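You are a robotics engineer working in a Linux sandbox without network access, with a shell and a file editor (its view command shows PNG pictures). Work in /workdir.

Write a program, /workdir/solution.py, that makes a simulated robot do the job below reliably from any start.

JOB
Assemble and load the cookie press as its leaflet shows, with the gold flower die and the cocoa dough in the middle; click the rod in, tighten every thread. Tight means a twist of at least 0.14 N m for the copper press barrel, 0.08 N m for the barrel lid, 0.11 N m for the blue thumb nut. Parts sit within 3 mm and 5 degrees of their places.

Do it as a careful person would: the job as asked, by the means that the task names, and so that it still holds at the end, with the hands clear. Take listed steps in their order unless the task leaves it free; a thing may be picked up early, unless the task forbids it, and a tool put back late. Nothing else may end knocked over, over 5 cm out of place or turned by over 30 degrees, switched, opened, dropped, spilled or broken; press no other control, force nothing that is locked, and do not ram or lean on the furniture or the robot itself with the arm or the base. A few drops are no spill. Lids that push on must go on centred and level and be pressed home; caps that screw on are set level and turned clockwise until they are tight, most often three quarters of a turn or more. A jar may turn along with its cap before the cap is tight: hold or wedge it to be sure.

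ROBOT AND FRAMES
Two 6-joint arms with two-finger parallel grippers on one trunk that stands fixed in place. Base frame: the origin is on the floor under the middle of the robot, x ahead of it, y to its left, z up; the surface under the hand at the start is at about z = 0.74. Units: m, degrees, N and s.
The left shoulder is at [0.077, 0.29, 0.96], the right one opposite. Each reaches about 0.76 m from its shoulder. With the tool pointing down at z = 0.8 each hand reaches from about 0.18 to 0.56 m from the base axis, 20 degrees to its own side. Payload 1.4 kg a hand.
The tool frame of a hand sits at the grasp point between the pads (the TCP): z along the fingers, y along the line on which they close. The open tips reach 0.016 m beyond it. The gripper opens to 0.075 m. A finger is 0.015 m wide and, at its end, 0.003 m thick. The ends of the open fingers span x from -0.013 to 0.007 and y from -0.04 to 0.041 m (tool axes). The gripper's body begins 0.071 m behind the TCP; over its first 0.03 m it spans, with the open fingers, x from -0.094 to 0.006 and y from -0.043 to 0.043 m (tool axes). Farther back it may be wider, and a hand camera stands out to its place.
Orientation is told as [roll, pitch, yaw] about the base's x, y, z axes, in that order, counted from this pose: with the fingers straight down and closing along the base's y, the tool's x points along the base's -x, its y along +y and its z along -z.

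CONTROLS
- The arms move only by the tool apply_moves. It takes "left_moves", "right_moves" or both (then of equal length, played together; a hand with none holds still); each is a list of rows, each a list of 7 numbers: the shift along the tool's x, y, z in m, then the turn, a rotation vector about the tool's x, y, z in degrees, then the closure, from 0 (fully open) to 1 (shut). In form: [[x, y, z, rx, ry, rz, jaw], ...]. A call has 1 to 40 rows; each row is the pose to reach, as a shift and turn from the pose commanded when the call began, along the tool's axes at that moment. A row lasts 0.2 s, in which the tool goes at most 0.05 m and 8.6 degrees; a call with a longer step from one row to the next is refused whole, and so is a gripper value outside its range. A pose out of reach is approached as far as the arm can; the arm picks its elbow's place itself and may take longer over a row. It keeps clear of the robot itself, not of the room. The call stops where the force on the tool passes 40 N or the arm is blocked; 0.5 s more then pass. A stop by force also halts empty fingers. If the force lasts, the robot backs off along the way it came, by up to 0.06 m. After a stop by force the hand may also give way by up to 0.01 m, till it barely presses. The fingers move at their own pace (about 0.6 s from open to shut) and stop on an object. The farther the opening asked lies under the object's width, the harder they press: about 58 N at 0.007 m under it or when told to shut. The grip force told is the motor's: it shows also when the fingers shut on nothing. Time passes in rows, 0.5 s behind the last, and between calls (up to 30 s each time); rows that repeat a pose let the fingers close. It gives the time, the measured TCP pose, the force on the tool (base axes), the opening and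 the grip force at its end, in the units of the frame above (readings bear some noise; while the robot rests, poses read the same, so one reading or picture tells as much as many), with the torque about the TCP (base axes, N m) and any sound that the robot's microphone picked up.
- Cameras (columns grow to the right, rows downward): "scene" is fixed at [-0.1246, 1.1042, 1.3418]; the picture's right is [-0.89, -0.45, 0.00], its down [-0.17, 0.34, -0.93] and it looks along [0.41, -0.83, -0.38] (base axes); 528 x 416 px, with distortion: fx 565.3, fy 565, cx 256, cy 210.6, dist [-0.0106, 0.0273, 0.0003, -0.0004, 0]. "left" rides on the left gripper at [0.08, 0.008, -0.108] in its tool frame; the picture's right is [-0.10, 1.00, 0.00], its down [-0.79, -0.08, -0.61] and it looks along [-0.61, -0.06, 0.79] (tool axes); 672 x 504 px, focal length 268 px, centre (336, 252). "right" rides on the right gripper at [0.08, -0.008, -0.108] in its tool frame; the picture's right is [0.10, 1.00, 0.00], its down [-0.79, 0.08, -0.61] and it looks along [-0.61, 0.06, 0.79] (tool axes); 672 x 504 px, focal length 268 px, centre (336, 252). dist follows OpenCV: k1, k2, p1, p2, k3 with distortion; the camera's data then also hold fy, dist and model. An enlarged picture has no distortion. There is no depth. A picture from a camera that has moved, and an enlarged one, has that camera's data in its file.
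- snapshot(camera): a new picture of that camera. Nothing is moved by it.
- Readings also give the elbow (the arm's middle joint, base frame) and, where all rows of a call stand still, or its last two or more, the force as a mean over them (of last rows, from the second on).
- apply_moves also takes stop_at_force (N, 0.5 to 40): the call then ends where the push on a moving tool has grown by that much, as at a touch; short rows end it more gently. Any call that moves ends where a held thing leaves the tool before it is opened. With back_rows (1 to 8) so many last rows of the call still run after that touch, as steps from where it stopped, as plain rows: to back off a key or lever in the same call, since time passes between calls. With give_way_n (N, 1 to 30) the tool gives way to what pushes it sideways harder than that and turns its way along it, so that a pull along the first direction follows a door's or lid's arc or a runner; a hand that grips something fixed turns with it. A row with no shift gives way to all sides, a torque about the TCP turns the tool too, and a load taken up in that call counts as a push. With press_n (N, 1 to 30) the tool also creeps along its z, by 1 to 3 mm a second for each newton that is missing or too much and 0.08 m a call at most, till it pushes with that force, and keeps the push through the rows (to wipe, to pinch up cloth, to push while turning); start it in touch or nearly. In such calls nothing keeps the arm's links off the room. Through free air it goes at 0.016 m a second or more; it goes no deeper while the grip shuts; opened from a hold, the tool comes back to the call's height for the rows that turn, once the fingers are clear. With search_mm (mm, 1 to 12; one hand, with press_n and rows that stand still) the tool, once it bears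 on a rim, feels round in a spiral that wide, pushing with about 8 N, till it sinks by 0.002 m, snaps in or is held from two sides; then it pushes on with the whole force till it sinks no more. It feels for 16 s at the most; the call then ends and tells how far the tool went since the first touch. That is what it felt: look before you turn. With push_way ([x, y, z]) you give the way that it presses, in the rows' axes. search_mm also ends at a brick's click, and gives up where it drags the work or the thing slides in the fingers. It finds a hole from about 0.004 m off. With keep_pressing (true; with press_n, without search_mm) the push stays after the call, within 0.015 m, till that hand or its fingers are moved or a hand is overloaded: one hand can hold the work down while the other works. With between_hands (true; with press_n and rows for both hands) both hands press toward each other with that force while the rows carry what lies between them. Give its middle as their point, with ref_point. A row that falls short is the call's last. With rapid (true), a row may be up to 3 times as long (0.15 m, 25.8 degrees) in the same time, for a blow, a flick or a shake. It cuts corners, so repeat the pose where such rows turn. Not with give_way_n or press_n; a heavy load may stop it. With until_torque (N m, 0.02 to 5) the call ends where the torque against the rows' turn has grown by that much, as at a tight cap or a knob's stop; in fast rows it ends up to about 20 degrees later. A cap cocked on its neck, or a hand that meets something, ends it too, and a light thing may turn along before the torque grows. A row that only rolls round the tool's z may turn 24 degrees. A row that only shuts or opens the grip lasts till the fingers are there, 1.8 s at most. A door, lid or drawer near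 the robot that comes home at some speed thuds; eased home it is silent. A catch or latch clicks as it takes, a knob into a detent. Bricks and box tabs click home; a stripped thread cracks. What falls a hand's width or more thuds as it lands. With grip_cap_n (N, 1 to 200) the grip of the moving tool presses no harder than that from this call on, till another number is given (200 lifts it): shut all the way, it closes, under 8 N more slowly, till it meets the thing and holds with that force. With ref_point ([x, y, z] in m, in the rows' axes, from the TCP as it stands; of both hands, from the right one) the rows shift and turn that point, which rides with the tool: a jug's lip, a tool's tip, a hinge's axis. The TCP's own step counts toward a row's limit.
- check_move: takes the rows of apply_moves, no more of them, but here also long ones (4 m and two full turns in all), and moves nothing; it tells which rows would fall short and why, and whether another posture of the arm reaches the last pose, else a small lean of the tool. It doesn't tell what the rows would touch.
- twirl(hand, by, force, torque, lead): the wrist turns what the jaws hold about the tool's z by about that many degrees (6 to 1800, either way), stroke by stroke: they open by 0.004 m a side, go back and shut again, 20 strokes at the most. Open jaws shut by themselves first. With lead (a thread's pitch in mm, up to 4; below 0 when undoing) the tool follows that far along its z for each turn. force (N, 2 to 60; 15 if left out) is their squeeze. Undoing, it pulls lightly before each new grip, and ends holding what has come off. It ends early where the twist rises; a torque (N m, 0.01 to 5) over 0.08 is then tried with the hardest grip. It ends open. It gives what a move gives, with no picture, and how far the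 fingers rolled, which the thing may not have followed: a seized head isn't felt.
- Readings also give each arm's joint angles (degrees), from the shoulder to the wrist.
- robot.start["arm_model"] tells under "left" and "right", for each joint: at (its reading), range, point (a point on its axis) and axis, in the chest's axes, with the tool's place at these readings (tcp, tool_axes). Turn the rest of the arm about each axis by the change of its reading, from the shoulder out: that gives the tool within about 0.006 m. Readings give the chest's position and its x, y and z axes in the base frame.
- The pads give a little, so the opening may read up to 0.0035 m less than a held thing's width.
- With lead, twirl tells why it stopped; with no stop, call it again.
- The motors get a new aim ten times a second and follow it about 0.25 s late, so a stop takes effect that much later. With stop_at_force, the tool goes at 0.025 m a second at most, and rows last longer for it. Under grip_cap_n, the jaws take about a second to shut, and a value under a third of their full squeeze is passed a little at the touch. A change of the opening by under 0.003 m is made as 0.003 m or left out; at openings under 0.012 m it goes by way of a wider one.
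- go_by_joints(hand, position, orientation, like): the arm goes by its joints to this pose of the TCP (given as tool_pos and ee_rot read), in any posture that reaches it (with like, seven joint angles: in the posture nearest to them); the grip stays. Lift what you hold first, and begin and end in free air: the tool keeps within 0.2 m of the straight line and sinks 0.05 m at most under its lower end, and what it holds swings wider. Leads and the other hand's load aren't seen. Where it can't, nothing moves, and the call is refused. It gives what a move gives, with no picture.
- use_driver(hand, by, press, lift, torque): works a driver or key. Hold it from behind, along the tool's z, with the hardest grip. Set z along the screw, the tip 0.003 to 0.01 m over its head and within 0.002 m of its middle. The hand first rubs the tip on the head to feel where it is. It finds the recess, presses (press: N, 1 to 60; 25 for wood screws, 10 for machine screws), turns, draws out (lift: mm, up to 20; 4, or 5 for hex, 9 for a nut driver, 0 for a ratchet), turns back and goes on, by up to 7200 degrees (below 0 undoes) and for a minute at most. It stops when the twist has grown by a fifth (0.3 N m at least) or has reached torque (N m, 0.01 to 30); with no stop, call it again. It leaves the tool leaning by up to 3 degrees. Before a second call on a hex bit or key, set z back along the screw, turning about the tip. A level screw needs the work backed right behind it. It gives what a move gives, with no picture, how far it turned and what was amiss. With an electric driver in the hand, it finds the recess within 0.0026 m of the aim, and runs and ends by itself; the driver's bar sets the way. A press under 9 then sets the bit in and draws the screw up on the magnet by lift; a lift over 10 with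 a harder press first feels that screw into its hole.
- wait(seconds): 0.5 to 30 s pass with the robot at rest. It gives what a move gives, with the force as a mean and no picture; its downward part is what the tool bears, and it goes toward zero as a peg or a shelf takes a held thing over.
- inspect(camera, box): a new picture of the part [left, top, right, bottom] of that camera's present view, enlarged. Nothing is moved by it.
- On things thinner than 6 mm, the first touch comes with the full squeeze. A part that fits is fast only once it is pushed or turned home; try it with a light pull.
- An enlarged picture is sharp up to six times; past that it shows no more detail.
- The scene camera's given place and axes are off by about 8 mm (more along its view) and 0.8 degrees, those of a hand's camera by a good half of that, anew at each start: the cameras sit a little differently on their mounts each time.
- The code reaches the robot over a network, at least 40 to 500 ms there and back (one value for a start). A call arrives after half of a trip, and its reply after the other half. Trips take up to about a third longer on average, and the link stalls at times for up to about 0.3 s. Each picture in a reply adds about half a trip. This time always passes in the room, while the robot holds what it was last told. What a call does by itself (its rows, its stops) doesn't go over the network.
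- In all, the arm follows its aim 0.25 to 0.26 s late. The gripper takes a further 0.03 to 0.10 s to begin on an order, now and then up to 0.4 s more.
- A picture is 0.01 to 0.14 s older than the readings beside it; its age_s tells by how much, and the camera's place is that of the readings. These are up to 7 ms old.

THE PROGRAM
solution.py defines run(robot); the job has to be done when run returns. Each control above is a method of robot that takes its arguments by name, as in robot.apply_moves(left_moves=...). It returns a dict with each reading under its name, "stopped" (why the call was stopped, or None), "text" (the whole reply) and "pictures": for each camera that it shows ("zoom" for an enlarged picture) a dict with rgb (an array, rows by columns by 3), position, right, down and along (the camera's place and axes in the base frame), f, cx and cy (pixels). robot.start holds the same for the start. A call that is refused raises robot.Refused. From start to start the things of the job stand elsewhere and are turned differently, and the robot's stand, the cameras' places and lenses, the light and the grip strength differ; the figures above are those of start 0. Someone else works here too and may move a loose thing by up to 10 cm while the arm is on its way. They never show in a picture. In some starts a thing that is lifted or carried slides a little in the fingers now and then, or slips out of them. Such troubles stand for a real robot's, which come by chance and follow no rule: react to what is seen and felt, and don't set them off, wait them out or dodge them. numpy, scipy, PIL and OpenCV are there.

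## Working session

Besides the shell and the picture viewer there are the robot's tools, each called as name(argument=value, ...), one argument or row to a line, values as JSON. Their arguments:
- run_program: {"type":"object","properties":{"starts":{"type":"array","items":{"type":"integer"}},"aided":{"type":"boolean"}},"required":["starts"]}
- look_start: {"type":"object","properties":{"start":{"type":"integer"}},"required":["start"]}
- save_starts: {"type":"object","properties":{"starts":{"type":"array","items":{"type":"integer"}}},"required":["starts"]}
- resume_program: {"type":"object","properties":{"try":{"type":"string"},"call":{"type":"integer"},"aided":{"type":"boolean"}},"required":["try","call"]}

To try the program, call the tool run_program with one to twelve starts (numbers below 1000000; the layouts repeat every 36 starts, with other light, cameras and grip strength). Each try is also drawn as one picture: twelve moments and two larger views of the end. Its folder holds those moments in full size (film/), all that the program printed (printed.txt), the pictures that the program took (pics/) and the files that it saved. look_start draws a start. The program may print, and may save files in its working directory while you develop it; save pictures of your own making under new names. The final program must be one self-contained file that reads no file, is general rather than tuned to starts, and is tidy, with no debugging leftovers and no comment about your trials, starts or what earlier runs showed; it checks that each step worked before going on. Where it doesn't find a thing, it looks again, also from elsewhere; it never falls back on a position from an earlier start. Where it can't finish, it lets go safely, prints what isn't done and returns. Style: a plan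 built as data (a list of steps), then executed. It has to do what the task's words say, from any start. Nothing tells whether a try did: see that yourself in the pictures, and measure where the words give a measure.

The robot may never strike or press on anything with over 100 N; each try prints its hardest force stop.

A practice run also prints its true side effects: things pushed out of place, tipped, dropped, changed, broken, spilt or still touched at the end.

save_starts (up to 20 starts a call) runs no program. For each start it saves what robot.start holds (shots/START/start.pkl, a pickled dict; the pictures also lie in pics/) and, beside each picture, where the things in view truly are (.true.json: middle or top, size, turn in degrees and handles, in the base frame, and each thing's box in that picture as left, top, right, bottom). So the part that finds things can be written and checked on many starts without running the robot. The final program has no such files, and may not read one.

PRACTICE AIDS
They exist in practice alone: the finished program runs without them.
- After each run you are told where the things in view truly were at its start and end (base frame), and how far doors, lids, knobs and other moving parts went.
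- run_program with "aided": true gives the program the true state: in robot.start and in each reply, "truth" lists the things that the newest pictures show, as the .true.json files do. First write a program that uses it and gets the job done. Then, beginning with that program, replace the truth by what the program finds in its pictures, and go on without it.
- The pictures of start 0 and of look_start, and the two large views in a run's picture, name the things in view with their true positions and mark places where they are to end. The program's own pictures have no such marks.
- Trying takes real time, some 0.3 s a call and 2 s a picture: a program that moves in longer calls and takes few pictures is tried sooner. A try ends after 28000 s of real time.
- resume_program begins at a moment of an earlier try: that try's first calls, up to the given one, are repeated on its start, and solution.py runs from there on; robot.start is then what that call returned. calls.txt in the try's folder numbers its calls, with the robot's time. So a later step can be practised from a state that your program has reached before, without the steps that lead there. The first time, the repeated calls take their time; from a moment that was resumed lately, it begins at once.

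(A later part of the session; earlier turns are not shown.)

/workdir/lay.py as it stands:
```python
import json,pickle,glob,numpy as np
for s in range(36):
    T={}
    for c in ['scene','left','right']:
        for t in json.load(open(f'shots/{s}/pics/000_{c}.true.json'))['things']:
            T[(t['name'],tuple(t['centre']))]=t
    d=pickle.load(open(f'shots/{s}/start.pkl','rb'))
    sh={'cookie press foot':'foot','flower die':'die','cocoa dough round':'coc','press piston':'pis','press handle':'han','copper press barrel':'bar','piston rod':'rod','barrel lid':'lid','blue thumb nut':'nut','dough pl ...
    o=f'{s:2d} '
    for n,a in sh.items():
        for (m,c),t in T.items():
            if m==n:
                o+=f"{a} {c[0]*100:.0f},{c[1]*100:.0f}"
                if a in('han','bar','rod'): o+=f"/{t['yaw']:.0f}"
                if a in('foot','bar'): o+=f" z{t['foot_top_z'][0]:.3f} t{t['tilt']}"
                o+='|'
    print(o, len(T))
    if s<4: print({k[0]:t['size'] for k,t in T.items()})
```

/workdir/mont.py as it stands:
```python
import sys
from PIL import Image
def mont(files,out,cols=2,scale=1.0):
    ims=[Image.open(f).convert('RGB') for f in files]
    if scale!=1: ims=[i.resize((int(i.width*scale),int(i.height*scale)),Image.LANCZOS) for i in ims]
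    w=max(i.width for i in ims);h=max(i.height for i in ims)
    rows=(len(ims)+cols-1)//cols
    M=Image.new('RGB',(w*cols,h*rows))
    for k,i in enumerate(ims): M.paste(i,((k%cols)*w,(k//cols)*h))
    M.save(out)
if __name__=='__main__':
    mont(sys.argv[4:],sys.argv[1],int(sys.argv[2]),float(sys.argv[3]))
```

View /workdir/v/a.png

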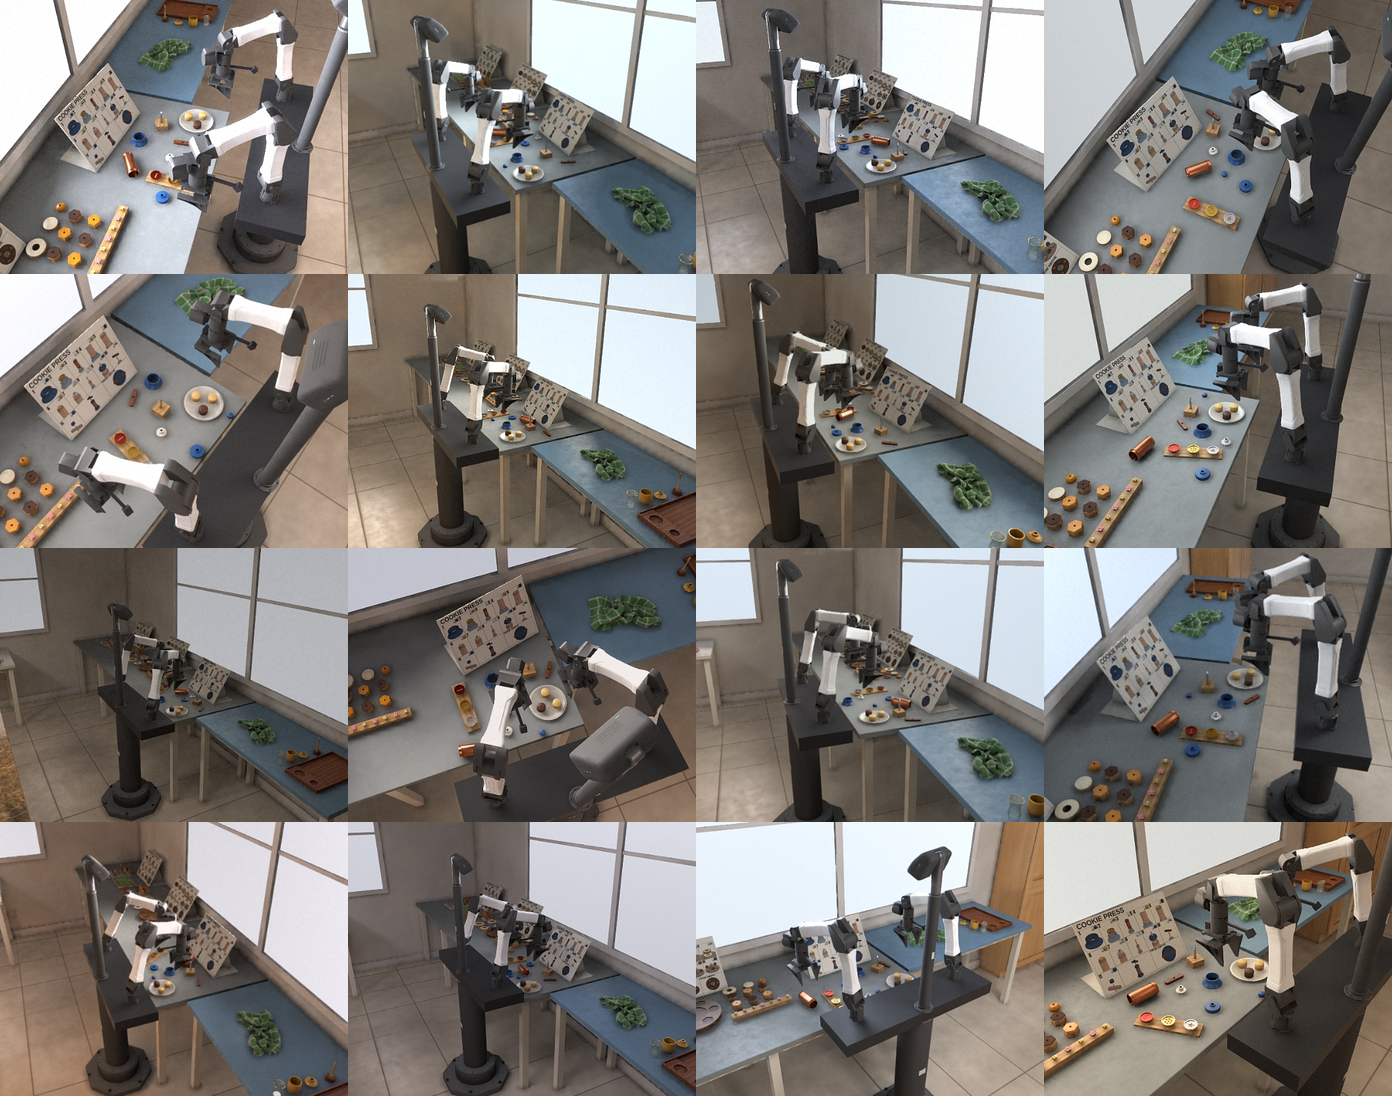

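View /workdir/v/b.png

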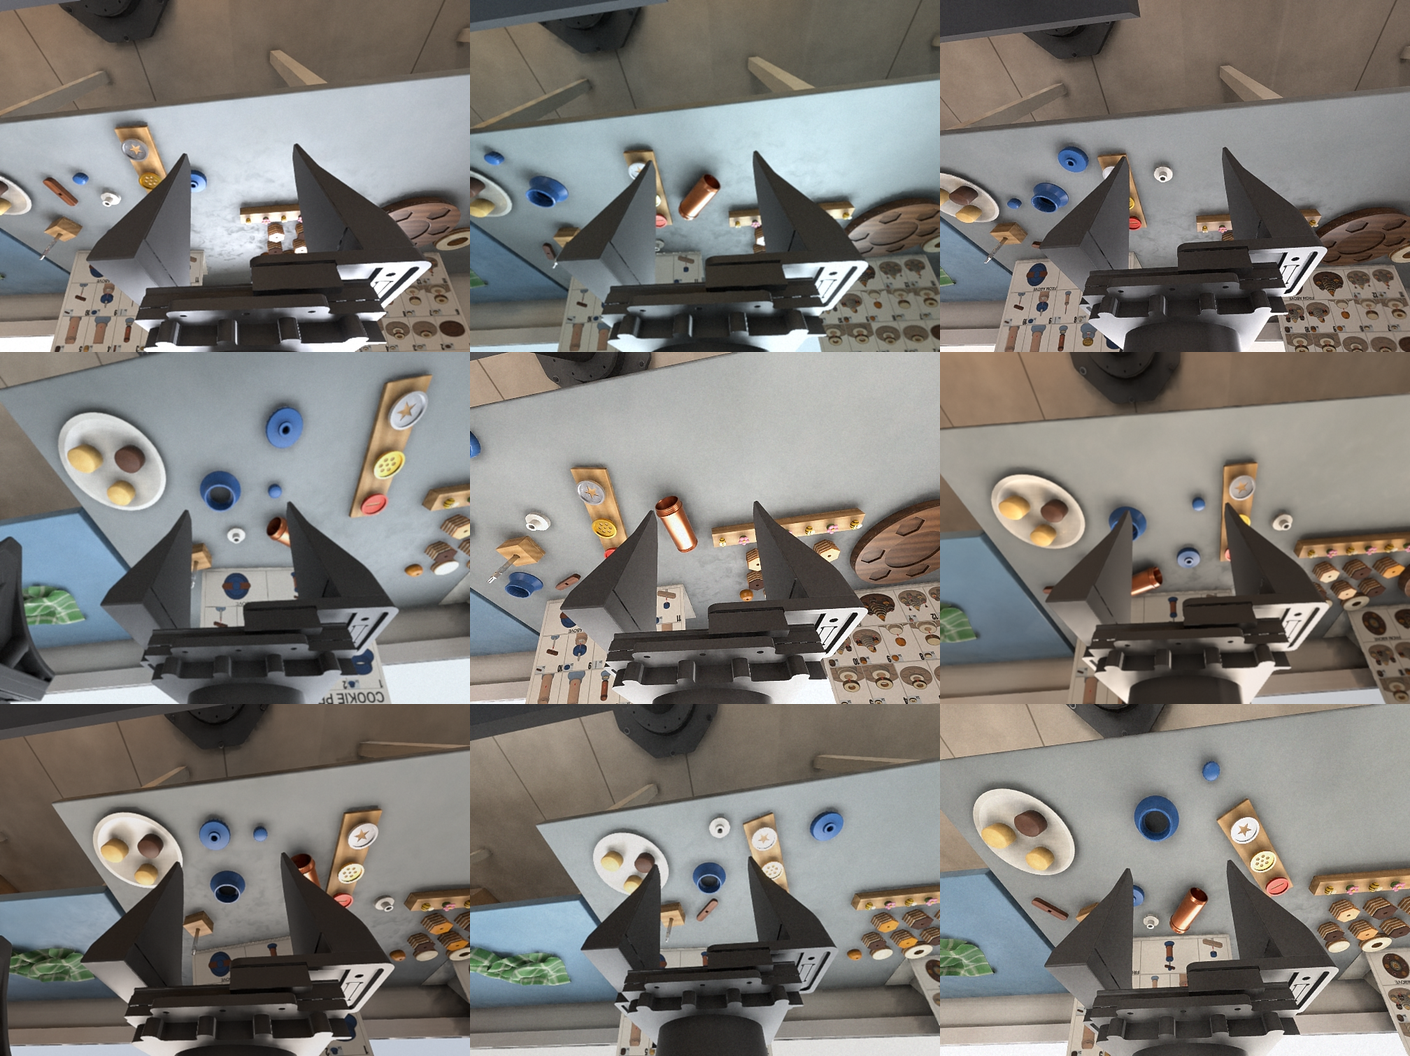

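```bash
cd /workdir; cat > solution.py <<'E'
import numpy as np, time
def show(r):
    print(r['text']); print([k for k in r.keys()], {k:(v['rgb'].shape,[kk for kk in v]) for k,v in r.get('pictures',{}).items()}); print('----')
def run(robot):
    t=time.time()
    show(robot.apply_moves(left_moves=[[0,0,0.02,0,0,0,0],[0,0,0.04,0,0,0,0]])); print(time.time()-t)
    show(robot.wait(seconds=1)); print(time.time()-t)
    show(robot.go_by_joints(hand='left',position=[0.45,0.2,0.9],orientation=[0,0,0])); print(time.time()-t)
    show(robot.check_move(left_moves=[[-0.3,0,0,0,0,0,0]])); print(time.time()-t)
    show(robot.snapshot(camera='left')); print(time.time()-t)
    show(robot.inspect(camera='left',box=[280,150,392,234])); print(time.time()-t)
    show(robot.apply_moves(left_moves=[[0,0,0.0,0,0,0,0.5]],right_moves=[[0,0,0,0,0,0,1]])); print(time.time()-t)
    show(robot.twirl(hand='left',by=90,lead=2)); print(time.time()-t)
    import os; print(os.getcwd(), os.cpu_count())
E
```

```text
(no output)
```

run_program(
  starts=[0],
)

```text
start 0: the program ran to its end; ended at 11 s after 8 calls; force stops 0; side effects: none; picture: runs/004_start0/film.png
truly, at the start (base frame, m): cookie press foot middle [0.433, 0.132, 0.756], turned 97.0 degrees; flower die middle [0.393, 0.33, 0.763], turned -88.0 degrees; honey dough round middle [0.402, -0.089, 0.759], turned -92.0 degrees; cocoa dough round middle [0.342, -0.051, 0.759], turned -92.0 degrees; honey dough round middle [0.34, -0.122, 0.759], turned -92.0 degrees; press piston middle [0.25, 0.153, 0.753], turned 9.0 degrees; press handle middle [0.322, 0.085, 0.746], turned 58.0 degrees; copper press barrel middle [0.524, 0.199, 0.765], turned -90.0 degrees; piston rod middle [0.506, -0.034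, 0.795], turned -83.0 degrees; barrel lid middle [0.543, 0.08, 0.751], turned -148.0 degrees; blue thumb nut middle [0.255, 0.093, 0.748], turned -69.0 degrees; dough plate middle [0.362, -0.088, 0.746], turned -92.0 degrees; star die middle [0.313, 0.327, 0.763], turned -88.0 degrees; rod holder middle [0.506, -0.034, 0.756], turned -83.0 degrees; die holder middle [0.393, 0.33, 0.75], turned -88.0 degrees; ribbon die middle [0.473, 0.334, 0.763], turned -88.0 degrees
truly, at the end (base frame, m): cookie press foot middle [0.433, 0.132, 0.756], turned 97.0 degrees; flower die middle [0.393, 0.33, 0.763], turned -88.0 degrees; honey dough round middle [0.402, -0.089, 0.759], turned -92.0 degrees; cocoa dough round middle [0.342, -0.051, 0.759], turned -92.0 degrees; honey dough round middle [0.34, -0.122, 0.759], turned -92.0 degrees; press piston middle [0.25, 0.153, 0.753], turned 9.0 degrees; press handle middle [0.322, 0.085, 0.746], turned 58.0 degrees; copper press barrel middle [0.524, 0.199, 0.765], turned -90.0 degrees; piston rod middle [0.506, -0.034, 0.795], turned -83.0 degrees; barrel lid middle [0.543, 0.08, 0.751], turned -148.0 degrees; blue thumb nut middle [0.255, 0.093, 0.748], turned -69.0 degrees; ribbon die middle [0.473, 0.334, 0.763], turned -88.0 degrees; die holder middle [0.393, 0.33, 0.75], turned -88.0 degrees; dough plate middle [0.362, -0.088, 0.746], turned -92.0 degrees; star die middle [0.313, 0.327, 0.763], turned -88.0 degrees; rod holder middle [0.506, -0.034, 0.756], turned -83.0 degrees
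que: [-0.01, 0.01, -0.02]
left_width: 0.0381
left_grasp_force: 0.1
left_joint angles: [12.9, 40.7, 0.0, 66.9, 72.0, 89.8, 13.2]
left_elbow: [0.247, 0.2569, 1.1599]
right_tool_pos: [0.3212, -0.0905, 0.9692]
right_ee_rot: [0.6, -0.2, 0.1]
right_ft_force: [0.2, -0.9, -0.3]
right_mean force: [0.32, 0.04, -0.07]
right_torque: [0.03, -0.02, 0.02]
right_width: 0.0
right_grasp_force: 44.8
right_joint angles: [34.3, 21.3, 0.0, 81.6, 76.6, 89.6, 34.3]
right_elbow: [0.156, -0.2339, 1.2059]
left joints allow a turn about the tool's z of: [130.0, -100.0]
right joints allow a turn about the tool's z of: [80.0, -160.0]
chest position: [-0.0, -0.0002, 0.9601]
chest axes: [[1.0, 0.0, 0.0], [0.0, 1.0, 0.0], [0.0, 0.0, 1.0]]
['stopped', 'text', 't', 'left_tool_pos', 'left_ee_rot', 'left_ft_force', 'left_mean force', 'left_torque', 'left_width', 'left_grasp_force', 'left_joint angles', 'left_elbow', 'right_tool_pos', 'right_ee_rot', 'right_ft_force', 'right_mean force', 'right_torque', 'right_width', 'right_grasp_force', 'right_joint angles', 'right_elbow', "left joints allow a turn about the tool's z of", "right joints allow a turn about the tool's z of", 'chest position', 'chest axes', 'pictures'] {}
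----
3.5833709239959717
t: 10.5
left_tool_pos: [0.4494, 0.1997, 0.9022]
left_ee_rot: [-0.1, -0.1, 0.1]
left_ft_force: [-0.2, 0.5, -0.1]
left_mean force: [0.08, -0.05, 0.39]
left_torque: [-0.01, 0.03, 0.0]
left_width: 0.0
left_grasp_force: 44.2
left_joint angles: [13.0, 40.8, 0.0, 66.9, 72.2, 90.0, 13.1]
left_elbow: [0.2479, 0.257, 1.16]
right_tool_pos: [0.3212, -0.0905, 0.9692]
right_ee_rot: [0.6, -0.2, 0.1]
right_ft_force: [-0.4, 0.5, 0.1]
right_mean force: [-0.02, 0.19, 0.08]
right_torque: [0.0, 0.0, 0.0]
right_width: 0.0
right_grasp_force: 44.3
right_joint angles: [34.3, 21.3, 0.0, 81.6, 76.6, 89.6, 34.3]
right_elbow: [0.156, -0.2339, 1.2059]
chest position: [-0.0, -0.0002, 0.9601]
chest axes: [[1.0, 0.0, 0.0], [0.0, 1.0, 0.0], [0.0, 0.0, 1.0]]
fingers rolled: 0.0
strokes: 0
stopped: the jaws are shut, and hold nothing
['stopped', 'text', 't', 'left_tool_pos', 'left_ee_rot', 'left_ft_force', 'left_mean force', 'left_torque', 'left_width', 'left_grasp_force', 'left_joint angles', 'left_elbow', 'right_tool_pos', 'right_ee_rot', 'right_ft_force', 'right_mean force', 'right_torque', 'right_width', 'right_grasp_force', 'right_joint angles', 'right_elbow', 'chest position', 'chest axes', 'fingers rolled', 'strokes', 'pictures'] {}
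----
5.571420907974243
/workdir/runs/004_start0 2
```

```bash
cd /workdir; grep -v -E "^right_|^chest|elbow" runs/004_start0/printed.txt | cut -c1-420 | head -90; ls runs/004_start0/pics; cat runs/004_start0/calls.txt
```

```text
t: 1.5
left_tool_pos: [0.3055, 0.1319, 0.9346]
left_ee_rot: [-0.8, -0.5, -0.2]
left_ft_force: [0.4, -0.4, -0.4]
left_torque: [-0.03, 0.01, 0.04]
left_width: 0.0751
left_grasp_force: 0.0
left_joint angles: [29.9, 13.6, 0.0, 99.5, 66.0, 89.5, 29.7]
left joints allow a turn about the tool's z of: [150.0, -90.0]
----
0.6583142280578613
t: 3.2
left_tool_pos: [0.3054, 0.1319, 0.9345]
left_ee_rot: [-0.8, -0.5, -0.2]
left_ft_force: [-0.9, 0.2, 1.6]
left_mean force: [-0.07, 0.28, 0.93]
left_torque: [0.02, 0.03, -0.02]
left_width: 0.0751
left_grasp_force: 0.1
left_joint angles: [29.9, 13.6, 0.0, 99.5, 66.0, 89.5, 29.7]
----
1.3048343658447266
t: 4.4
left_tool_pos: [0.4476, 0.1984, 0.9028]
left_ee_rot: [-0.4, -0.5, 0.0]
left_ft_force: [-5.0, 0.7, -0.2]
left_torque: [-0.01, 0.01, 0.0]
left_width: 0.0751
left_grasp_force: 0.1
left_joint angles: [13.2, 39.9, 0.0, 68.1, 71.3, 89.8, 13.2]
----
1.848616600036621
left hand would fall short: row 1 (row 1: joint 4 at its end (1 is at the shoulder); short by 0.247 m and 0.0 degrees; no clear posture reaches the last pose from here)
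['stopped', 'text', 'left hand would fall short', 'pictures'] {}
----
1.9697048664093018
taken
['stopped', 'text', 'taken', 'pictures'] {'left': ((504, 672, 3), ['position', 'right', 'down', 'along', 'f', 'cx', 'cy', 'age_s', 'rgb'])}
----
2.4806253910064697
6.00 times; it has an f, cx and cy of its own
['stopped', 'text', '6.00 times; it has an f, cx and cy of its own', 'pictures'] {'zoom': ((504, 672, 3), ['position', 'right', 'down', 'along', 'f', 'cx', 'cy', 'age_s', 'rgb'])}
----
3.037470817565918
t: 6.3
left_tool_pos: [0.4499, 0.1994, 0.9027]
left_ee_rot: [-0.3, -0.3, 0.3]
left_ft_force: [-3.5, 1.1, -0.1]
left_mean force: [-3.83, 0.79, -0.51]
left_torque: [-0.01, 0.01, -0.02]
left_width: 0.0381
left_grasp_force: 0.1
left_joint angles: [12.9, 40.7, 0.0, 66.9, 72.0, 89.8, 13.2]
left joints allow a turn about the tool's z of: [130.0, -100.0]
right joints allow a turn about the tool's z of: [80.0, -160.0]
----
3.5833709239959717
t: 10.5
left_tool_pos: [0.4494, 0.1997, 0.9022]
left_ee_rot: [-0.1, -0.1, 0.1]
left_ft_force: [-0.2, 0.5, -0.1]
left_mean force: [0.08, -0.05, 0.39]
left_torque: [-0.01, 0.03, 0.0]
left_width: 0.0
left_grasp_force: 44.2
left_joint angles: [13.0, 40.8, 0.0, 66.9, 72.2, 90.0, 13.1]
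fingers rolled: 0.0
strokes: 0
stopped: the jaws are shut, and hold nothing
----
5.571420907974243
/workdir/runs/004_start0 2
000_left.json
000_left.png
000_right.json
000_right.png
000_scene.json
000_scene.png
005_left.json
005_left.png
006_zoom.json
006_zoom.png
1 1.5 s apply_moves
2 3.2 s wait
3 4.4 s go_by_joints
4 4.5 s check_move
5 4.7 s snapshot
6 4.9 s inspect
7 6.3 s apply_moves
8 10.5 s twirl
```

```bash
cd /workdir; cat > t1.py <<'E'
import pickle,numpy as np
from scipy.spatial.transform import Rotation as Rot
np.set_printoptions(precision=3,suppress=True,linewidth=200)
for s in range(0,36,2):
    d=pickle.load(open(f'shots/{s}/start.pkl','rb'))
    o=f'{s} '
    for h in ['left','right']:
        p=d['pictures'][h]
        R=Rot.from_euler('xyz',d[h+'_ee_rot'],degrees=True).as_matrix()@np.diag([-1,1,-1])
        o+=f"{h} {np.array(d[h+'_tool_pos'])} {np.round(d[h+'_ee_rot'])} cam{R.T@(np.array(p['position'])-d[h+'_tool_pos'])} {R.T@p['along']} f{p['f']} {p['rgb'].shape[:2]} {'dist' in p} |"
    p=d['pictures']['scene']
    print(o, np.round(p['position'],1),p['f'],p['rgb'].shape[:2], d['chest position'])
E
python3 t1.py
```

```text
0 left [0.305 0.132 0.969] [-0.  0. -0.] cam[ 0.079  0.008 -0.107] [-0.611 -0.06   0.789] f267.6 (504, 672) False |right [ 0.321 -0.09   0.969] [ 0. -0.  0.] cam[ 0.08  -0.008 -0.108] [-0.61  0.06  0.79] f267.6 (504, 672) False | [-0.1  1.1  1.3] 565.3 (416, 528) [-0.0, -0.0002, 0.9601]
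2 left [0.268 0.455 0.968] [1. 0. 0.] cam[ 0.08   0.008 -0.107] [-0.609 -0.06   0.791] f267.6 (504, 672) False |right [ 0.312 -0.116  0.97 ] [ 1. -0.  0.] cam[ 0.079 -0.007 -0.108] [-0.608  0.059  0.792] f267.6 (504, 672) False | [-0.4 -1.6  1.8] 565.3 (416, 528) [0.0002, -0.0, 0.96]
4 left [0.318 0.108 0.969] [ 0. -1. -0.] cam[ 0.08   0.008 -0.108] [-0.609 -0.061  0.791] f267.6 (504, 672) False |right [ 0.312 -0.114  0.969] [1. 0. 0.] cam[ 0.079 -0.009 -0.108] [-0.609  0.059  0.791] f267.6 (504, 672) False | [0.1 1.  2.2] 565.3 (416, 528) [0.0, 0.0002, 0.9598]
6 left [0.305 0.14  0.971] [-1. -1. -0.] cam[ 0.08   0.008 -0.107] [-0.609 -0.058  0.791] f267.6 (504, 672) False |right [ 0.286 -0.17   0.991] [ 1. -0.  0.] cam[ 0.079 -0.008 -0.108] [-0.608  0.059  0.791] f267.6 (504, 672) False | [-0.6 -2.1  1.8] 565.3 (416, 528) [0.0001, 0.0001, 0.9602]
8 left [0.302 0.142 0.996] [-1. -0. -0.] cam[ 0.079  0.008 -0.107] [-0.61  -0.058  0.791] f267.6 (504, 672) False |right [ 0.299 -0.149  0.998] [ 0. -0.  0.] cam[ 0.08  -0.008 -0.108] [-0.61   0.061  0.79 ] f267.6 (504, 672) False | [0.  1.3 1.7] 565.3 (416, 528) [0.0, 0.0001, 0.96]
10 left [0.299 0.152 1.029] [ 1.  0. -0.] cam[ 0.08   0.008 -0.107] [-0.609 -0.06   0.791] f267.6 (504, 672) False |right [ 0.309 -0.129  0.969] [-0. -0.  0.] cam[ 0.081 -0.008 -0.108] [-0.609  0.059  0.791] f267.6 (504, 672) False | [-0.1  0.3  2.3] 565.3 (416, 528) [0.0001, -0.0001, 0.9599]
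12 left [0.287 0.17  0.994] [-1. -0. -0.] cam[ 0.08   0.007 -0.107] [-0.609 -0.06   0.791] f267.6 (504, 672) False |right [ 0.32  -0.09   0.969] [0. 0. 0.] cam[ 0.08  -0.008 -0.108] [-0.609  0.06   0.791] f267.6 (504, 672) False | [0.2 1.4 1.7] 565.3 (416, 528) [0.0001, -0.0, 0.96]
14 left [0.271 0.039 0.97 ] [ 0. -1. -0.] cam[ 0.08   0.008 -0.107] [-0.608 -0.061  0.791] f267.6 (504, 672) False |right [ 0.323 -0.226  0.969] [ 0. -0.  0.] cam[ 0.08  -0.009 -0.108] [-0.608  0.06   0.792] f267.6 (504, 672) False | [-0.7 -2.1  1.9] 565.3 (416, 528) [0.0001, -0.0001, 0.96]
16 left [0.311 0.243 0.969] [-0. -0. -0.] cam[ 0.08   0.008 -0.107] [-0.609 -0.059  0.791] f267.6 (504, 672) False |right [ 0.268 -0.054  0.969] [-0. -0.  0.] cam[ 0.08  -0.007 -0.108] [-0.609  0.059  0.791] f267.6 (504, 672) False | [-0.3  1.1  1.6] 565.3 (416, 528) [-0.0001, -0.0001, 0.96]
18 left [0.304 0.136 1.012] [-1. -0. -0.] cam[ 0.08   0.008 -0.108] [-0.61  -0.058  0.791] f267.6 (504, 672) False |right [ 0.319 -0.103  0.969] [ 0. -1.  0.] cam[ 0.08  -0.008 -0.108] [-0.61   0.061  0.79 ] f267.6 (504, 672) False | [-0.2 -1.6  2. ] 565.3 (416, 528) [0.0, 0.0, 0.96]
20 left [0.298 0.148 0.997] [-1.  0. -0.] cam[ 0.08   0.008 -0.107] [-0.61  -0.061  0.79 ] f267.6 (504, 672) False |right [ 0.346 -0.192  0.969] [-0. -0.  0.] cam[ 0.08  -0.007 -0.108] [-0.61   0.059  0.79 ] f267.6 (504, 672) False | [-0.2  0.3  2.3] 565.3 (416, 528) [0.0001, 0.0, 0.9602]
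22 left [0.306 0.139 0.969] [ 0. -1. -0.] cam[ 0.08   0.008 -0.107] [-0.61  -0.061  0.79 ] f267.6 (504, 672) False |right [ 0.313 -0.11   0.97 ] [1. 0. 0.] cam[ 0.079 -0.007 -0.108] [-0.609  0.06   0.791] f267.6 (504, 672) False | [-0.4  1.9  1.5] 565.3 (416, 528) [-0.0, -0.0, 0.9601]
24 left [0.348 0.25  0.969] [-0. -0. -0.] cam[ 0.08   0.008 -0.107] [-0.61  -0.059  0.79 ] f267.6 (504, 672) False |right [ 0.267 -0.059  0.969] [-0. -0.  0.] cam[ 0.081 -0.008 -0.108] [-0.61   0.059  0.79 ] f267.6 (504, 672) False | [0.  1.  1.8] 565.3 (416, 528) [0.0, -0.0001, 0.96]
26 left [0.247 0.481 0.968] [1. 0. 0.] cam[ 0.08   0.008 -0.108] [-0.611 -0.059  0.79 ] f267.6 (504, 672) False |right [ 0.276 -0.442  0.966] [-1.  0. -0.] cam[ 0.08  -0.007 -0.108] [-0.609  0.06   0.791] f267.6 (504, 672) False | [0.2 1.6 1.4] 565.3 (416, 528) [0.0002, -0.0, 0.96]
28 left [0.302 0.141 0.969] [-1. -0. -0.] cam[ 0.08   0.008 -0.108] [-0.609 -0.061  0.79 ] f267.6 (504, 672) False |right [ 0.301 -0.142  0.991] [0. 0. 0.] cam[ 0.079 -0.008 -0.108] [-0.61   0.058  0.791] f267.6 (504, 672) False | [-0.3 -1.8  1.6] 565.3 (416, 528) [-0.0001, 0.0001, 0.9601]
30 left [0.303 0.143 1.015] [ 0. -0. -0.] cam[ 0.08   0.008 -0.107] [-0.609 -0.06   0.791] f267.6 (504, 672) False |right [ 0.265 -0.071  0.969] [ 0. -0.  0.] cam[ 0.079 -0.008 -0.108] [-0.608  0.06   0.792] f267.6 (504, 672) False | [ 0.1 -1.6  1.9] 565.3 (416, 528) [-0.0002, 0.0001, 0.9599]
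32 left [0.36 0.27 0.97] [ 0. -0.  0.] cam[ 0.08   0.008 -0.107] [-0.61 -0.06  0.79] f267.6 (504, 672) False |right [ 0.292 -0.416  0.966] [-1.  0. -0.] cam[ 0.081 -0.008 -0.108] [-0.61   0.059  0.79 ] f267.6 (504, 672) False | [-1.2  0.9  1.8] 565.3 (416, 528) [-0.0002, 0.0, 0.9597]
34 left [0.26  0.469 0.968] [ 0. -0.  0.] cam[ 0.08   0.008 -0.107] [-0.609 -0.059  0.791] f267.6 (504, 672) False |right [ 0.311 -0.117  0.97 ] [1. 0. 0.] cam[ 0.079 -0.008 -0.108] [-0.609  0.06   0.791] f267.6 (504, 672) False | [0.4 1.  1.6] 565.3 (416, 528) [0.0001, -0.0, 0.9599]
```

```bash
mkdir -p /workdir/src /workdir/exp; cd /workdir
cat > src/geom.py <<'E'
import math

import cv2
import numpy as np
from scipy import ndimage, optimize
from scipy.spatial.transform import Rotation

UP = np.array([0.0, 0.0, 1.0])
FINGERS_DOWN = np.diag([-1.0, 1.0, -1.0])


def unit(v):
    v = np.asarray(v, float)
    return v / np.linalg.norm(v, axis=-1, keepdims=True)


def rot(vector):
    return cv2.Rodrigues(np.asarray(vector, float))[0]


def rotvec(matrix):
    return Rotation.from_matrix(matrix).as_rotvec()


def pose(position=(0, 0, 0), axes=np.eye(3)):
    T = np.eye(4)
    T[:3, :3], T[:3, 3] = axes, position
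    return T


def inv(T):
    return pose(-T[:3, :3].T @ T[:3, 3], T[:3, :3].T)


def apply(T, points):
    return np.asarray(points, float) @ T[:3, :3].T + T[:3, 3]


def shifted(T, shift):
    return pose(T[:3, 3] + shift, T[:3, :3])


def turned(T, vector, about):
    R = rot(vector)
    return pose(about + R @ (T[:3, 3] - about), R @ T[:3, :3])


def swing(a, b):
    """Rotation vector that takes direction a to direction b."""
    c = np.cross(a, b)
    s = np.linalg.norm(c)
    return c / s * math.atan2(s, np.dot(a, b)) if s > 1e-9 else np.zeros(3)


def between(A, B, share):
    turn = rotvec(A[:3, :3].T @ B[:3, :3])
    return pose(A[:3, 3] + share * (B[:3, 3] - A[:3, 3]), A[:3, :3] @ rot(share * turn))


def gap(A, B):
    """Distance in m and angle in degrees between two poses."""
    return np.linalg.norm(A[:3, 3] - B[:3, 3]), math.degrees(np.linalg.norm(rotvec(A[:3, :3].T @ B[:3, :3])))


def wrap(angle, period=2 * math.pi):
    return (angle + period / 2) % period - period / 2


def heading(degrees):
    return np.array([math.cos(math.radians(degrees)), math.sin(math.radians(degrees)), 0.0])


def hand_axes(yaw, pitch=0.0, roll=0.0):
    """Tool axes, fingers down, then rolled, pitched and yawed (degrees)."""
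    return Rotation.from_euler("xyz", [roll, pitch, yaw], degrees=True).as_matrix() @ FINGERS_DOWN


def rpy(axes):
    return Rotation.from_matrix(axes @ FINGERS_DOWN).as_euler("xyz", degrees=True)


def turns_about(axis, angles):
    """Rotation matrices about one axis for an array of angles."""
    K = np.array([[0, -axis[2], axis[1]], [axis[2], 0, -axis[0]], [-axis[1], axis[0], 0]])
    a = np.asarray(angles, float)[..., None, None]
    return np.eye(3) + np.sin(a) * K + (1 - np.cos(a)) * (K @ K)


def angle_about(axis, a, b):
    """Signed angle from a to b, seen along the axis."""
    along = (a @ axis) * (b @ axis)
    return np.arctan2(np.cross(a, b) @ axis, np.sum(a * b, -1) - along)


class Chain:
    """Kinematics of one arm, in the base frame and in radians."""

    def __init__(self, model, chest):
        used = [0, 1, 3, 4, 5, 6]
        self.q0 = np.radians(model["at"])[used]
        self.low, self.high = np.radians(model["range"])[used].T
        self.points = apply(chest, model["point"])[used]
        self.axes = unit(np.array(model["axis"])[used] @ chest[:3, :3].T)
        u, _, v = np.linalg.svd(np.array(model["tool_axes"]).T)
        self.tool = chest @ pose(model["tcp"], u @ v)
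        self.wrist = self.points[4] + self.axes[4] * (self.axes[4] @ (self.points[5] - self.points[4]))

    def links(self, q):
        """The displacement of each link from where the model gives it: [..., 6, 4, 4]."""
        q = np.asarray(q, float)
        out, T = [], np.eye(4)
        for j in range(6):
            step = np.zeros(q.shape[:-1] + (4, 4))
            step[..., :3, :3] = turns_about(self.axes[j], q[..., j] - self.q0[j])
            step[..., :3, 3] = self.points[j] - step[..., :3, :3] @ self.points[j]
            step[..., 3, 3] = 1
            T = T @ step
            out.append(T)
        return np.stack(out, -3)

    def forward(self, q):
        return self.links(q)[..., 5, :, :] @ self.tool

    def solve(self, T):
        """Elbow-up joint angles for tool poses, and the room (rad) left to the nearest limit."""
        D = np.asarray(T) @ inv(self.tool)
        a, p = self.axes, self.points
        wrist = D[..., :3, :3] @ self.wrist + D[..., :3, 3]
        d1 = angle_about(a[0], self.wrist - p[0], wrist - p[0])
        back = turns_about(a[0], -d1)
        R = back @ D[..., :3, :3]
        wrist = (back @ (wrist - p[0])[..., None])[..., 0] + p[0]
        roll_axis = R @ a[5]
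        side = np.cross(a[4], a[5]) @ a[1]
        d5 = (np.arcsin(np.clip(roll_axis @ a[1], -1, 1)) - math.asin(a[5] @ a[1])) * np.sign(side)
        R5 = turns_about(a[4], d5)
        pitch = angle_about(a[1], R5 @ a[5], roll_axis)
        Rp = turns_about(a[1], pitch)
        d6 = angle_about(a[5], a[4], np.swapaxes(Rp @ R5, -1, -2) @ R @ a[4])
        reach = wrist - Rp @ (self.wrist - p[3]) - p[1]
        flat = np.eye(3) - np.outer(a[1], a[1])
        upper, fore = flat @ (p[2] - p[1]), flat @ (p[3] - p[2])
        lu, lf = np.linalg.norm(upper), np.linalg.norm(fore)
        cosine = (np.sum((reach @ flat) ** 2, -1) - lu ** 2 - lf ** 2) / (2 * lu * lf)
        bend = angle_about(a[1], upper, fore)
        d3 = np.sign(bend) * np.arccos(np.clip(cosine, -1, 1)) - bend
        d2 = angle_about(a[1], upper + turns_about(a[1], d3) @ fore, reach)
        q = self.q0 + np.stack([d1, d2, d3, pitch - d2 - d3, d5, d6], -1)
        middle = (self.low + self.high) / 2
        q = middle + wrap(q - middle)
        room = np.minimum(q - self.low, self.high - q).min(-1)
        return q, np.where(np.abs(cosine) > 1, 1 - np.abs(cosine), room)
E
cat > t2.py <<'E'
import sys; sys.path.insert(0,'src')
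from geom import *
import pickle
np.set_printoptions(precision=3,suppress=True,linewidth=200)
d=pickle.load(open('shots/0/start.pkl','rb'))
chest=pose(d['chest position'],np.array(d['chest axes']).T)
for h in ['left','right']:
    c=Chain(d['arm_model'][h],chest)
    rng=np.random.default_rng(0)
    q=c.q0+rng.uniform(-.6,.6,(200,6))
    T=c.forward(q); q2,room=c.solve(T); print(np.degrees(np.abs(q2-q).max(0)), inv(c.tool)@np.r_[c.wrist,1])
c=Chain(d['arm_model']['left'],chest)
print(c.forward(np.radians([12.9, 40.7, 66.9, 72.0, 89.8, 13.2])))
# tool-down reach: range of radial distance for each z and roll
for z in [0.75,0.8,0.87,0.95,1.0,1.03,1.06]:
    o=f'z {z}: '
    for yaw in [0,45,90,110]:
        r=np.arange(0.1,0.7,0.005); T=np.array([pose([0.06+x,0.3,z],hand_axes(yaw)) for x in r]); q,room=c.solve(T); ok=r[room>0.03]
        o+=f' yaw{yaw}: '+(f'{ok.min():.3f}-{ok.max():.3f}' if len(ok) else '-')
    print(o)
for p in [0,-10,-20,-30,-40,-50,-60]:
    r=np.arange(0.1,0.9,0.005); T=np.array([pose([0.06+x,0.3,0.755],hand_axes(0,p)) for x in r]); q,room=c.solve(T); ok=r[room>0.1]; print(p,ok.min(),ok.max())
E
python3 t2.py
```

```text
[0.004 0.003 0.006 0.003 0.004 0.004] [-0.044  0.    -0.166  1.   ]
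[0.007 0.003 0.006 0.003 0.007 0.007] [-0.044  0.    -0.166  1.   ]
[[-1.    -0.005  0.006  0.45 ]
 [-0.005  1.    -0.005  0.2  ]
 [-0.006 -0.005 -1.     0.903]
 [ 0.     0.     0.     1.   ]]
z 0.75:  yaw0: 0.100-0.490 yaw45: 0.100-0.500 yaw90: 0.100-0.530 yaw110: 0.115-0.545
z 0.8:  yaw0: 0.100-0.485 yaw45: 0.100-0.495 yaw90: 0.100-0.525 yaw110: 0.100-0.540
z 0.87:  yaw0: 0.100-0.465 yaw45: 0.100-0.475 yaw90: 0.100-0.505 yaw110: 0.100-0.520
z 0.95:  yaw0: 0.100-0.410 yaw45: 0.100-0.420 yaw90: 0.100-0.450 yaw110: 0.100-0.465
z 1.0:  yaw0: 0.110-0.340 yaw45: 0.120-0.350 yaw90: 0.145-0.380 yaw110: 0.160-0.395
z 1.03:  yaw0: - yaw45: - yaw90: - yaw110: -
z 1.06:  yaw0: - yaw45: - yaw90: - yaw110: -
0 0.1 0.4900000000000003
-10 0.12500000000000003 0.5300000000000004
-20 0.16500000000000006 0.5750000000000004
-30 0.2100000000000001 0.6150000000000004
-40 0.2550000000000001 0.6550000000000005
-50 0.28500000000000014 0.6900000000000005
-60 0.3400000000000002 0.7200000000000005
```

```bash
cd /workdir; cat > exp/dev.py <<'E'

import pickle, time, atexit
np.set_printoptions(precision=4, suppress=True, linewidth=200)
class Logged:
    def __init__(self, robot):
        self._r = robot; self.Refused = robot.Refused; self.start = robot.start
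        self._f = open('log.pkl', 'wb'); self.n = 0
        self._put('start', {}, robot.start)
    def _put(self, name, kw, r):
        r = dict(r); r['pictures'] = {k: {a: b for a, b in v.items() if a != 'rgb'} for k, v in (r.get('pictures') or {}).items()}
        pickle.dump((self.n, name, kw, r), self._f); self._f.flush()
    def note(self, tag, data):
        pickle.dump((self.n, 'note', tag, data), self._f); self._f.flush()
    def __getattr__(self, name):
        f = getattr(self._r, name)
        def call(**kw):
            r = f(**kw); self.n += 1; self._put(name, kw, r); return r
        return call
def tool_of(r, h):
    return pose(r[h + '_tool_pos'], hand_axes(*r[h + '_ee_rot'][::-1]))
def chains(robot):
    d = robot.start
    chest = pose(d['chest position'], np.array(d['chest axes']).T)
    return {h: Chain(d['arm_model'][h], chest) for h in ('left', 'right')}
def goto(robot, h, T):
    return robot.go_by_joints(hand=h, position=T[:3, 3].tolist(), orientation=rpy(T[:3, :3]).tolist())
def zoom_at(robot, h, pic, P, size):
    v = np.array(P) - pic['position']; z = v @ pic['along']
    u = pic['cx'] + pic['f'] * (v @ pic['right']) / z; w = pic['cy'] + pic['f'] * (v @ pic['down']) / z
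    s = max(42, pic['f'] * size / z / 2)
    u = np.clip(u, s * 4 / 3, 672 - s * 4 / 3); w = np.clip(w, s, 504 - s)
    return robot.inspect(camera=h, box=[int(u - s * 4 / 3), int(w - s), int(u + s * 4 / 3), int(w + s)])
E
cat > exp/e2.py <<'E'
def run(robot):
    robot = Logged(robot); C = chains(robot)
    rng = np.random.default_rng(1)
    for h, other, park in (('left', 'right', [0.25, -0.42, 0.96]), ('right', 'left', [0.25, 0.5, 0.96])):
        goto(robot, other, pose(park, hand_axes(0)))
        n = 0
        while n < 36:
            T = pose([rng.uniform(0.3, 0.55), rng.uniform(-0.1, 0.3), rng.uniform(0.89, 0.99)],
                     hand_axes(rng.uniform(-110, 110), rng.uniform(-25, 25), rng.uniform(-20, 20)))
            cam = apply(T, [0.08, 0, -0.108]); d = T[:3, :3] @ unit([-0.3, 0, 0.95])
            hit = cam + d * (0.74 - cam[2]) / d[2]
            if C[h].solve(T)[1] < 0.15 or np.linalg.norm(hit[:2] - [0.4, 0.1]) > 0.12: continue
            try: goto(robot, h, T)
            except robot.Refused as e:
                print(e); continue
            robot.wait(seconds=0.5); robot.snapshot(camera=h); n += 1
E
cat src/geom.py exp/dev.py exp/e2.py > solution.py
```

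```text
(no output)
```

run_program(
  starts=[0,36],
)

```text
start 0: the program ran to its end; ended at 198 s after 218 calls; force stops 0; side effects: none; picture: runs/005_start0/film.png
truly, at the start (base frame, m): cookie press foot middle [0.433, 0.132, 0.756], turned 97.0 degrees; flower die middle [0.393, 0.33, 0.763], turned -88.0 degrees; honey dough round middle [0.402, -0.089, 0.759], turned -92.0 degrees; cocoa dough round middle [0.342, -0.051, 0.759], turned -92.0 degrees; honey dough round middle [0.34, -0.122, 0.759], turned -92.0 degrees; press piston middle [0.25, 0.153, 0.753], turned 9.0 degrees; press handle middle [0.322, 0.085, 0.746], turned 58.0 degrees; copper press barrel middle [0.524, 0.199, 0.765], turned -90.0 degrees; piston rod middle [0.506, -0.034, 0.795], turned -83.0 degrees; barrel lid middle [0.543, 0.08, 0.751], turned -148.0 degrees; blue thumb nut middle [0.255, 0.093, 0.748], turned -69.0 degrees; dough plate middle [0.362, -0.088, 0.746], turned -92.0 degrees; star die middle [0.313, 0.327, 0.763], turned -88.0 degrees; rod holder middle [0.506, -0.034, 0.756], turned -83.0 degrees; die holder middle [0.393, 0.33, 0.75], turned -88.0 degrees; ribbon die middle [0.473, 0.334, 0.763], turned -88.0 degrees
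truly, at the end (base frame, m): cookie press foot middle [0.433, 0.132, 0.756], turned 97.0 degrees; flower die middle [0.393, 0.33, 0.763], turned -88.0 degrees; honey dough round middle [0.402, -0.089, 0.759], turned -92.0 degrees; cocoa dough round middle [0.342, -0.051, 0.759], turned -92.0 degrees; honey dough round middle [0.34, -0.122, 0.759], turned -92.0 degrees; press piston middle [0.25, 0.153, 0.753], turned 9.0 degrees; press handle middle [0.322, 0.085, 0.746], turned 58.0 degrees; copper press barrel middle [0.524, 0.199, 0.765], turned -90.0 degrees; piston rod middle [0.506, -0.034, 0.795], turned -83.0 degrees; barrel lid middle [0.543, 0.08, 0.751], turned -148.0 degrees; blue thumb nut middle [0.255, 0.093, 0.748], turned -69.0 degrees; rod holder middle [0.506, -0.034, 0.756], turned -83.0 degrees; dough plate middle [0.362, -0.088, 0.746], turned -92.0 degrees; star die middle [0.313, 0.327, 0.763], turned -88.0 degrees; sugar bee middle [0.495, 0.51, 0.764], turned 0.0 degrees; die holder middle [0.393, 0.33, 0.75], turned -88.0 degrees

start 36: the program ran to its end; ended at 205 s after 218 calls; force stops 0; side effects: none; picture: runs/005_start36/film.png
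truly, at the start (base frame, m): cookie press foot middle [0.433, 0.132, 0.756], turned 97.0 degrees; flower die middle [0.393, 0.33, 0.763], turned -88.0 degrees; honey dough round middle [0.402, -0.089, 0.759], turned -92.0 degrees; cocoa dough round middle [0.342, -0.051, 0.759], turned -92.0 degrees; honey dough round middle [0.34, -0.122, 0.759], turned -92.0 degrees; press piston middle [0.25, 0.153, 0.753], turned 9.0 degrees; press handle middle [0.322, 0.085, 0.746], turned 58.0 degrees; copper press barrel middle [0.524, 0.199, 0.765], turned -90.0 degrees; piston rod middle [0.506, -0.034, 0.795], turned -83.0 degrees; barrel lid middle [0.543, 0.08, 0.751], turned -148.0 degrees; blue thumb nut middle [0.255, 0.093, 0.748], turned -69.0 degrees; star die middle [0.313, 0.327, 0.763], turned -88.0 degrees; die holder middle [0.393, 0.33, 0.75], turned -88.0 degrees; ribbon die middle [0.473, 0.334, 0.763], turned -88.0 degrees; rod holder middle [0.506, -0.034, 0.756], turned -83.0 degrees; dough plate middle [0.362, -0.088, 0.746], turned -92.0 degrees
truly, at the end (base frame, m): cookie press foot middle [0.433, 0.132, 0.756], turned 97.0 degrees; flower die middle [0.393, 0.33, 0.763], turned -88.0 degrees; honey dough round middle [0.402, -0.089, 0.759], turned -92.0 degrees; cocoa dough round middle [0.342, -0.051, 0.759], turned -92.0 degrees; honey dough round middle [0.34, -0.122, 0.759], turned -92.0 degrees; press piston middle [0.25, 0.153, 0.753], turned 9.0 degrees; press handle middle [0.322, 0.085, 0.746], turned 58.0 degrees; copper press barrel middle [0.524, 0.199, 0.765], turned -90.0 degrees; piston rod middle [0.506, -0.034, 0.795], turned -83.0 degrees; barrel lid middle [0.543, 0.08, 0.751], turned -148.0 degrees; blue thumb nut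 middle [0.255, 0.093, 0.748], turned -69.0 degrees; rod holder middle [0.506, -0.034, 0.756], turned -83.0 degrees; dough plate middle [0.362, -0.088, 0.746], turned -92.0 degrees; star die middle [0.313, 0.327, 0.763], turned -88.0 degrees; sugar bee middle [0.495, 0.51, 0.764], turned 0.0 degrees; die holder middle [0.393, 0.33, 0.75], turned -88.0 degrees
```

```bash
cd /workdir; python3 mont.py v/a.png 3 0.68 $(ls runs/005_start0/pics/*left.png | sed -n '2,5p')  $(ls runs/005_start0/pics/*right.png | sed -n '2,3p') $(ls runs/005_start36/pics/*left.png | sed -n '2,3p')  $(ls runs/005_start36/pics/*right.png | sed -n '2p'); ls runs/005_start0/pics | head; python3 -c "
from PIL import Image
print(Image.open('runs/005_start0/film.png').size, Image.open('runs/005_start0/film/00_0s.png').size)"
```

```text
000_left.json
000_left.png
000_right.json
000_right.png
000_scene.json
000_scene.png
004_left.json
004_left.png
008_left.json
008_left.png
(1280, 1000) (640, 400)
```

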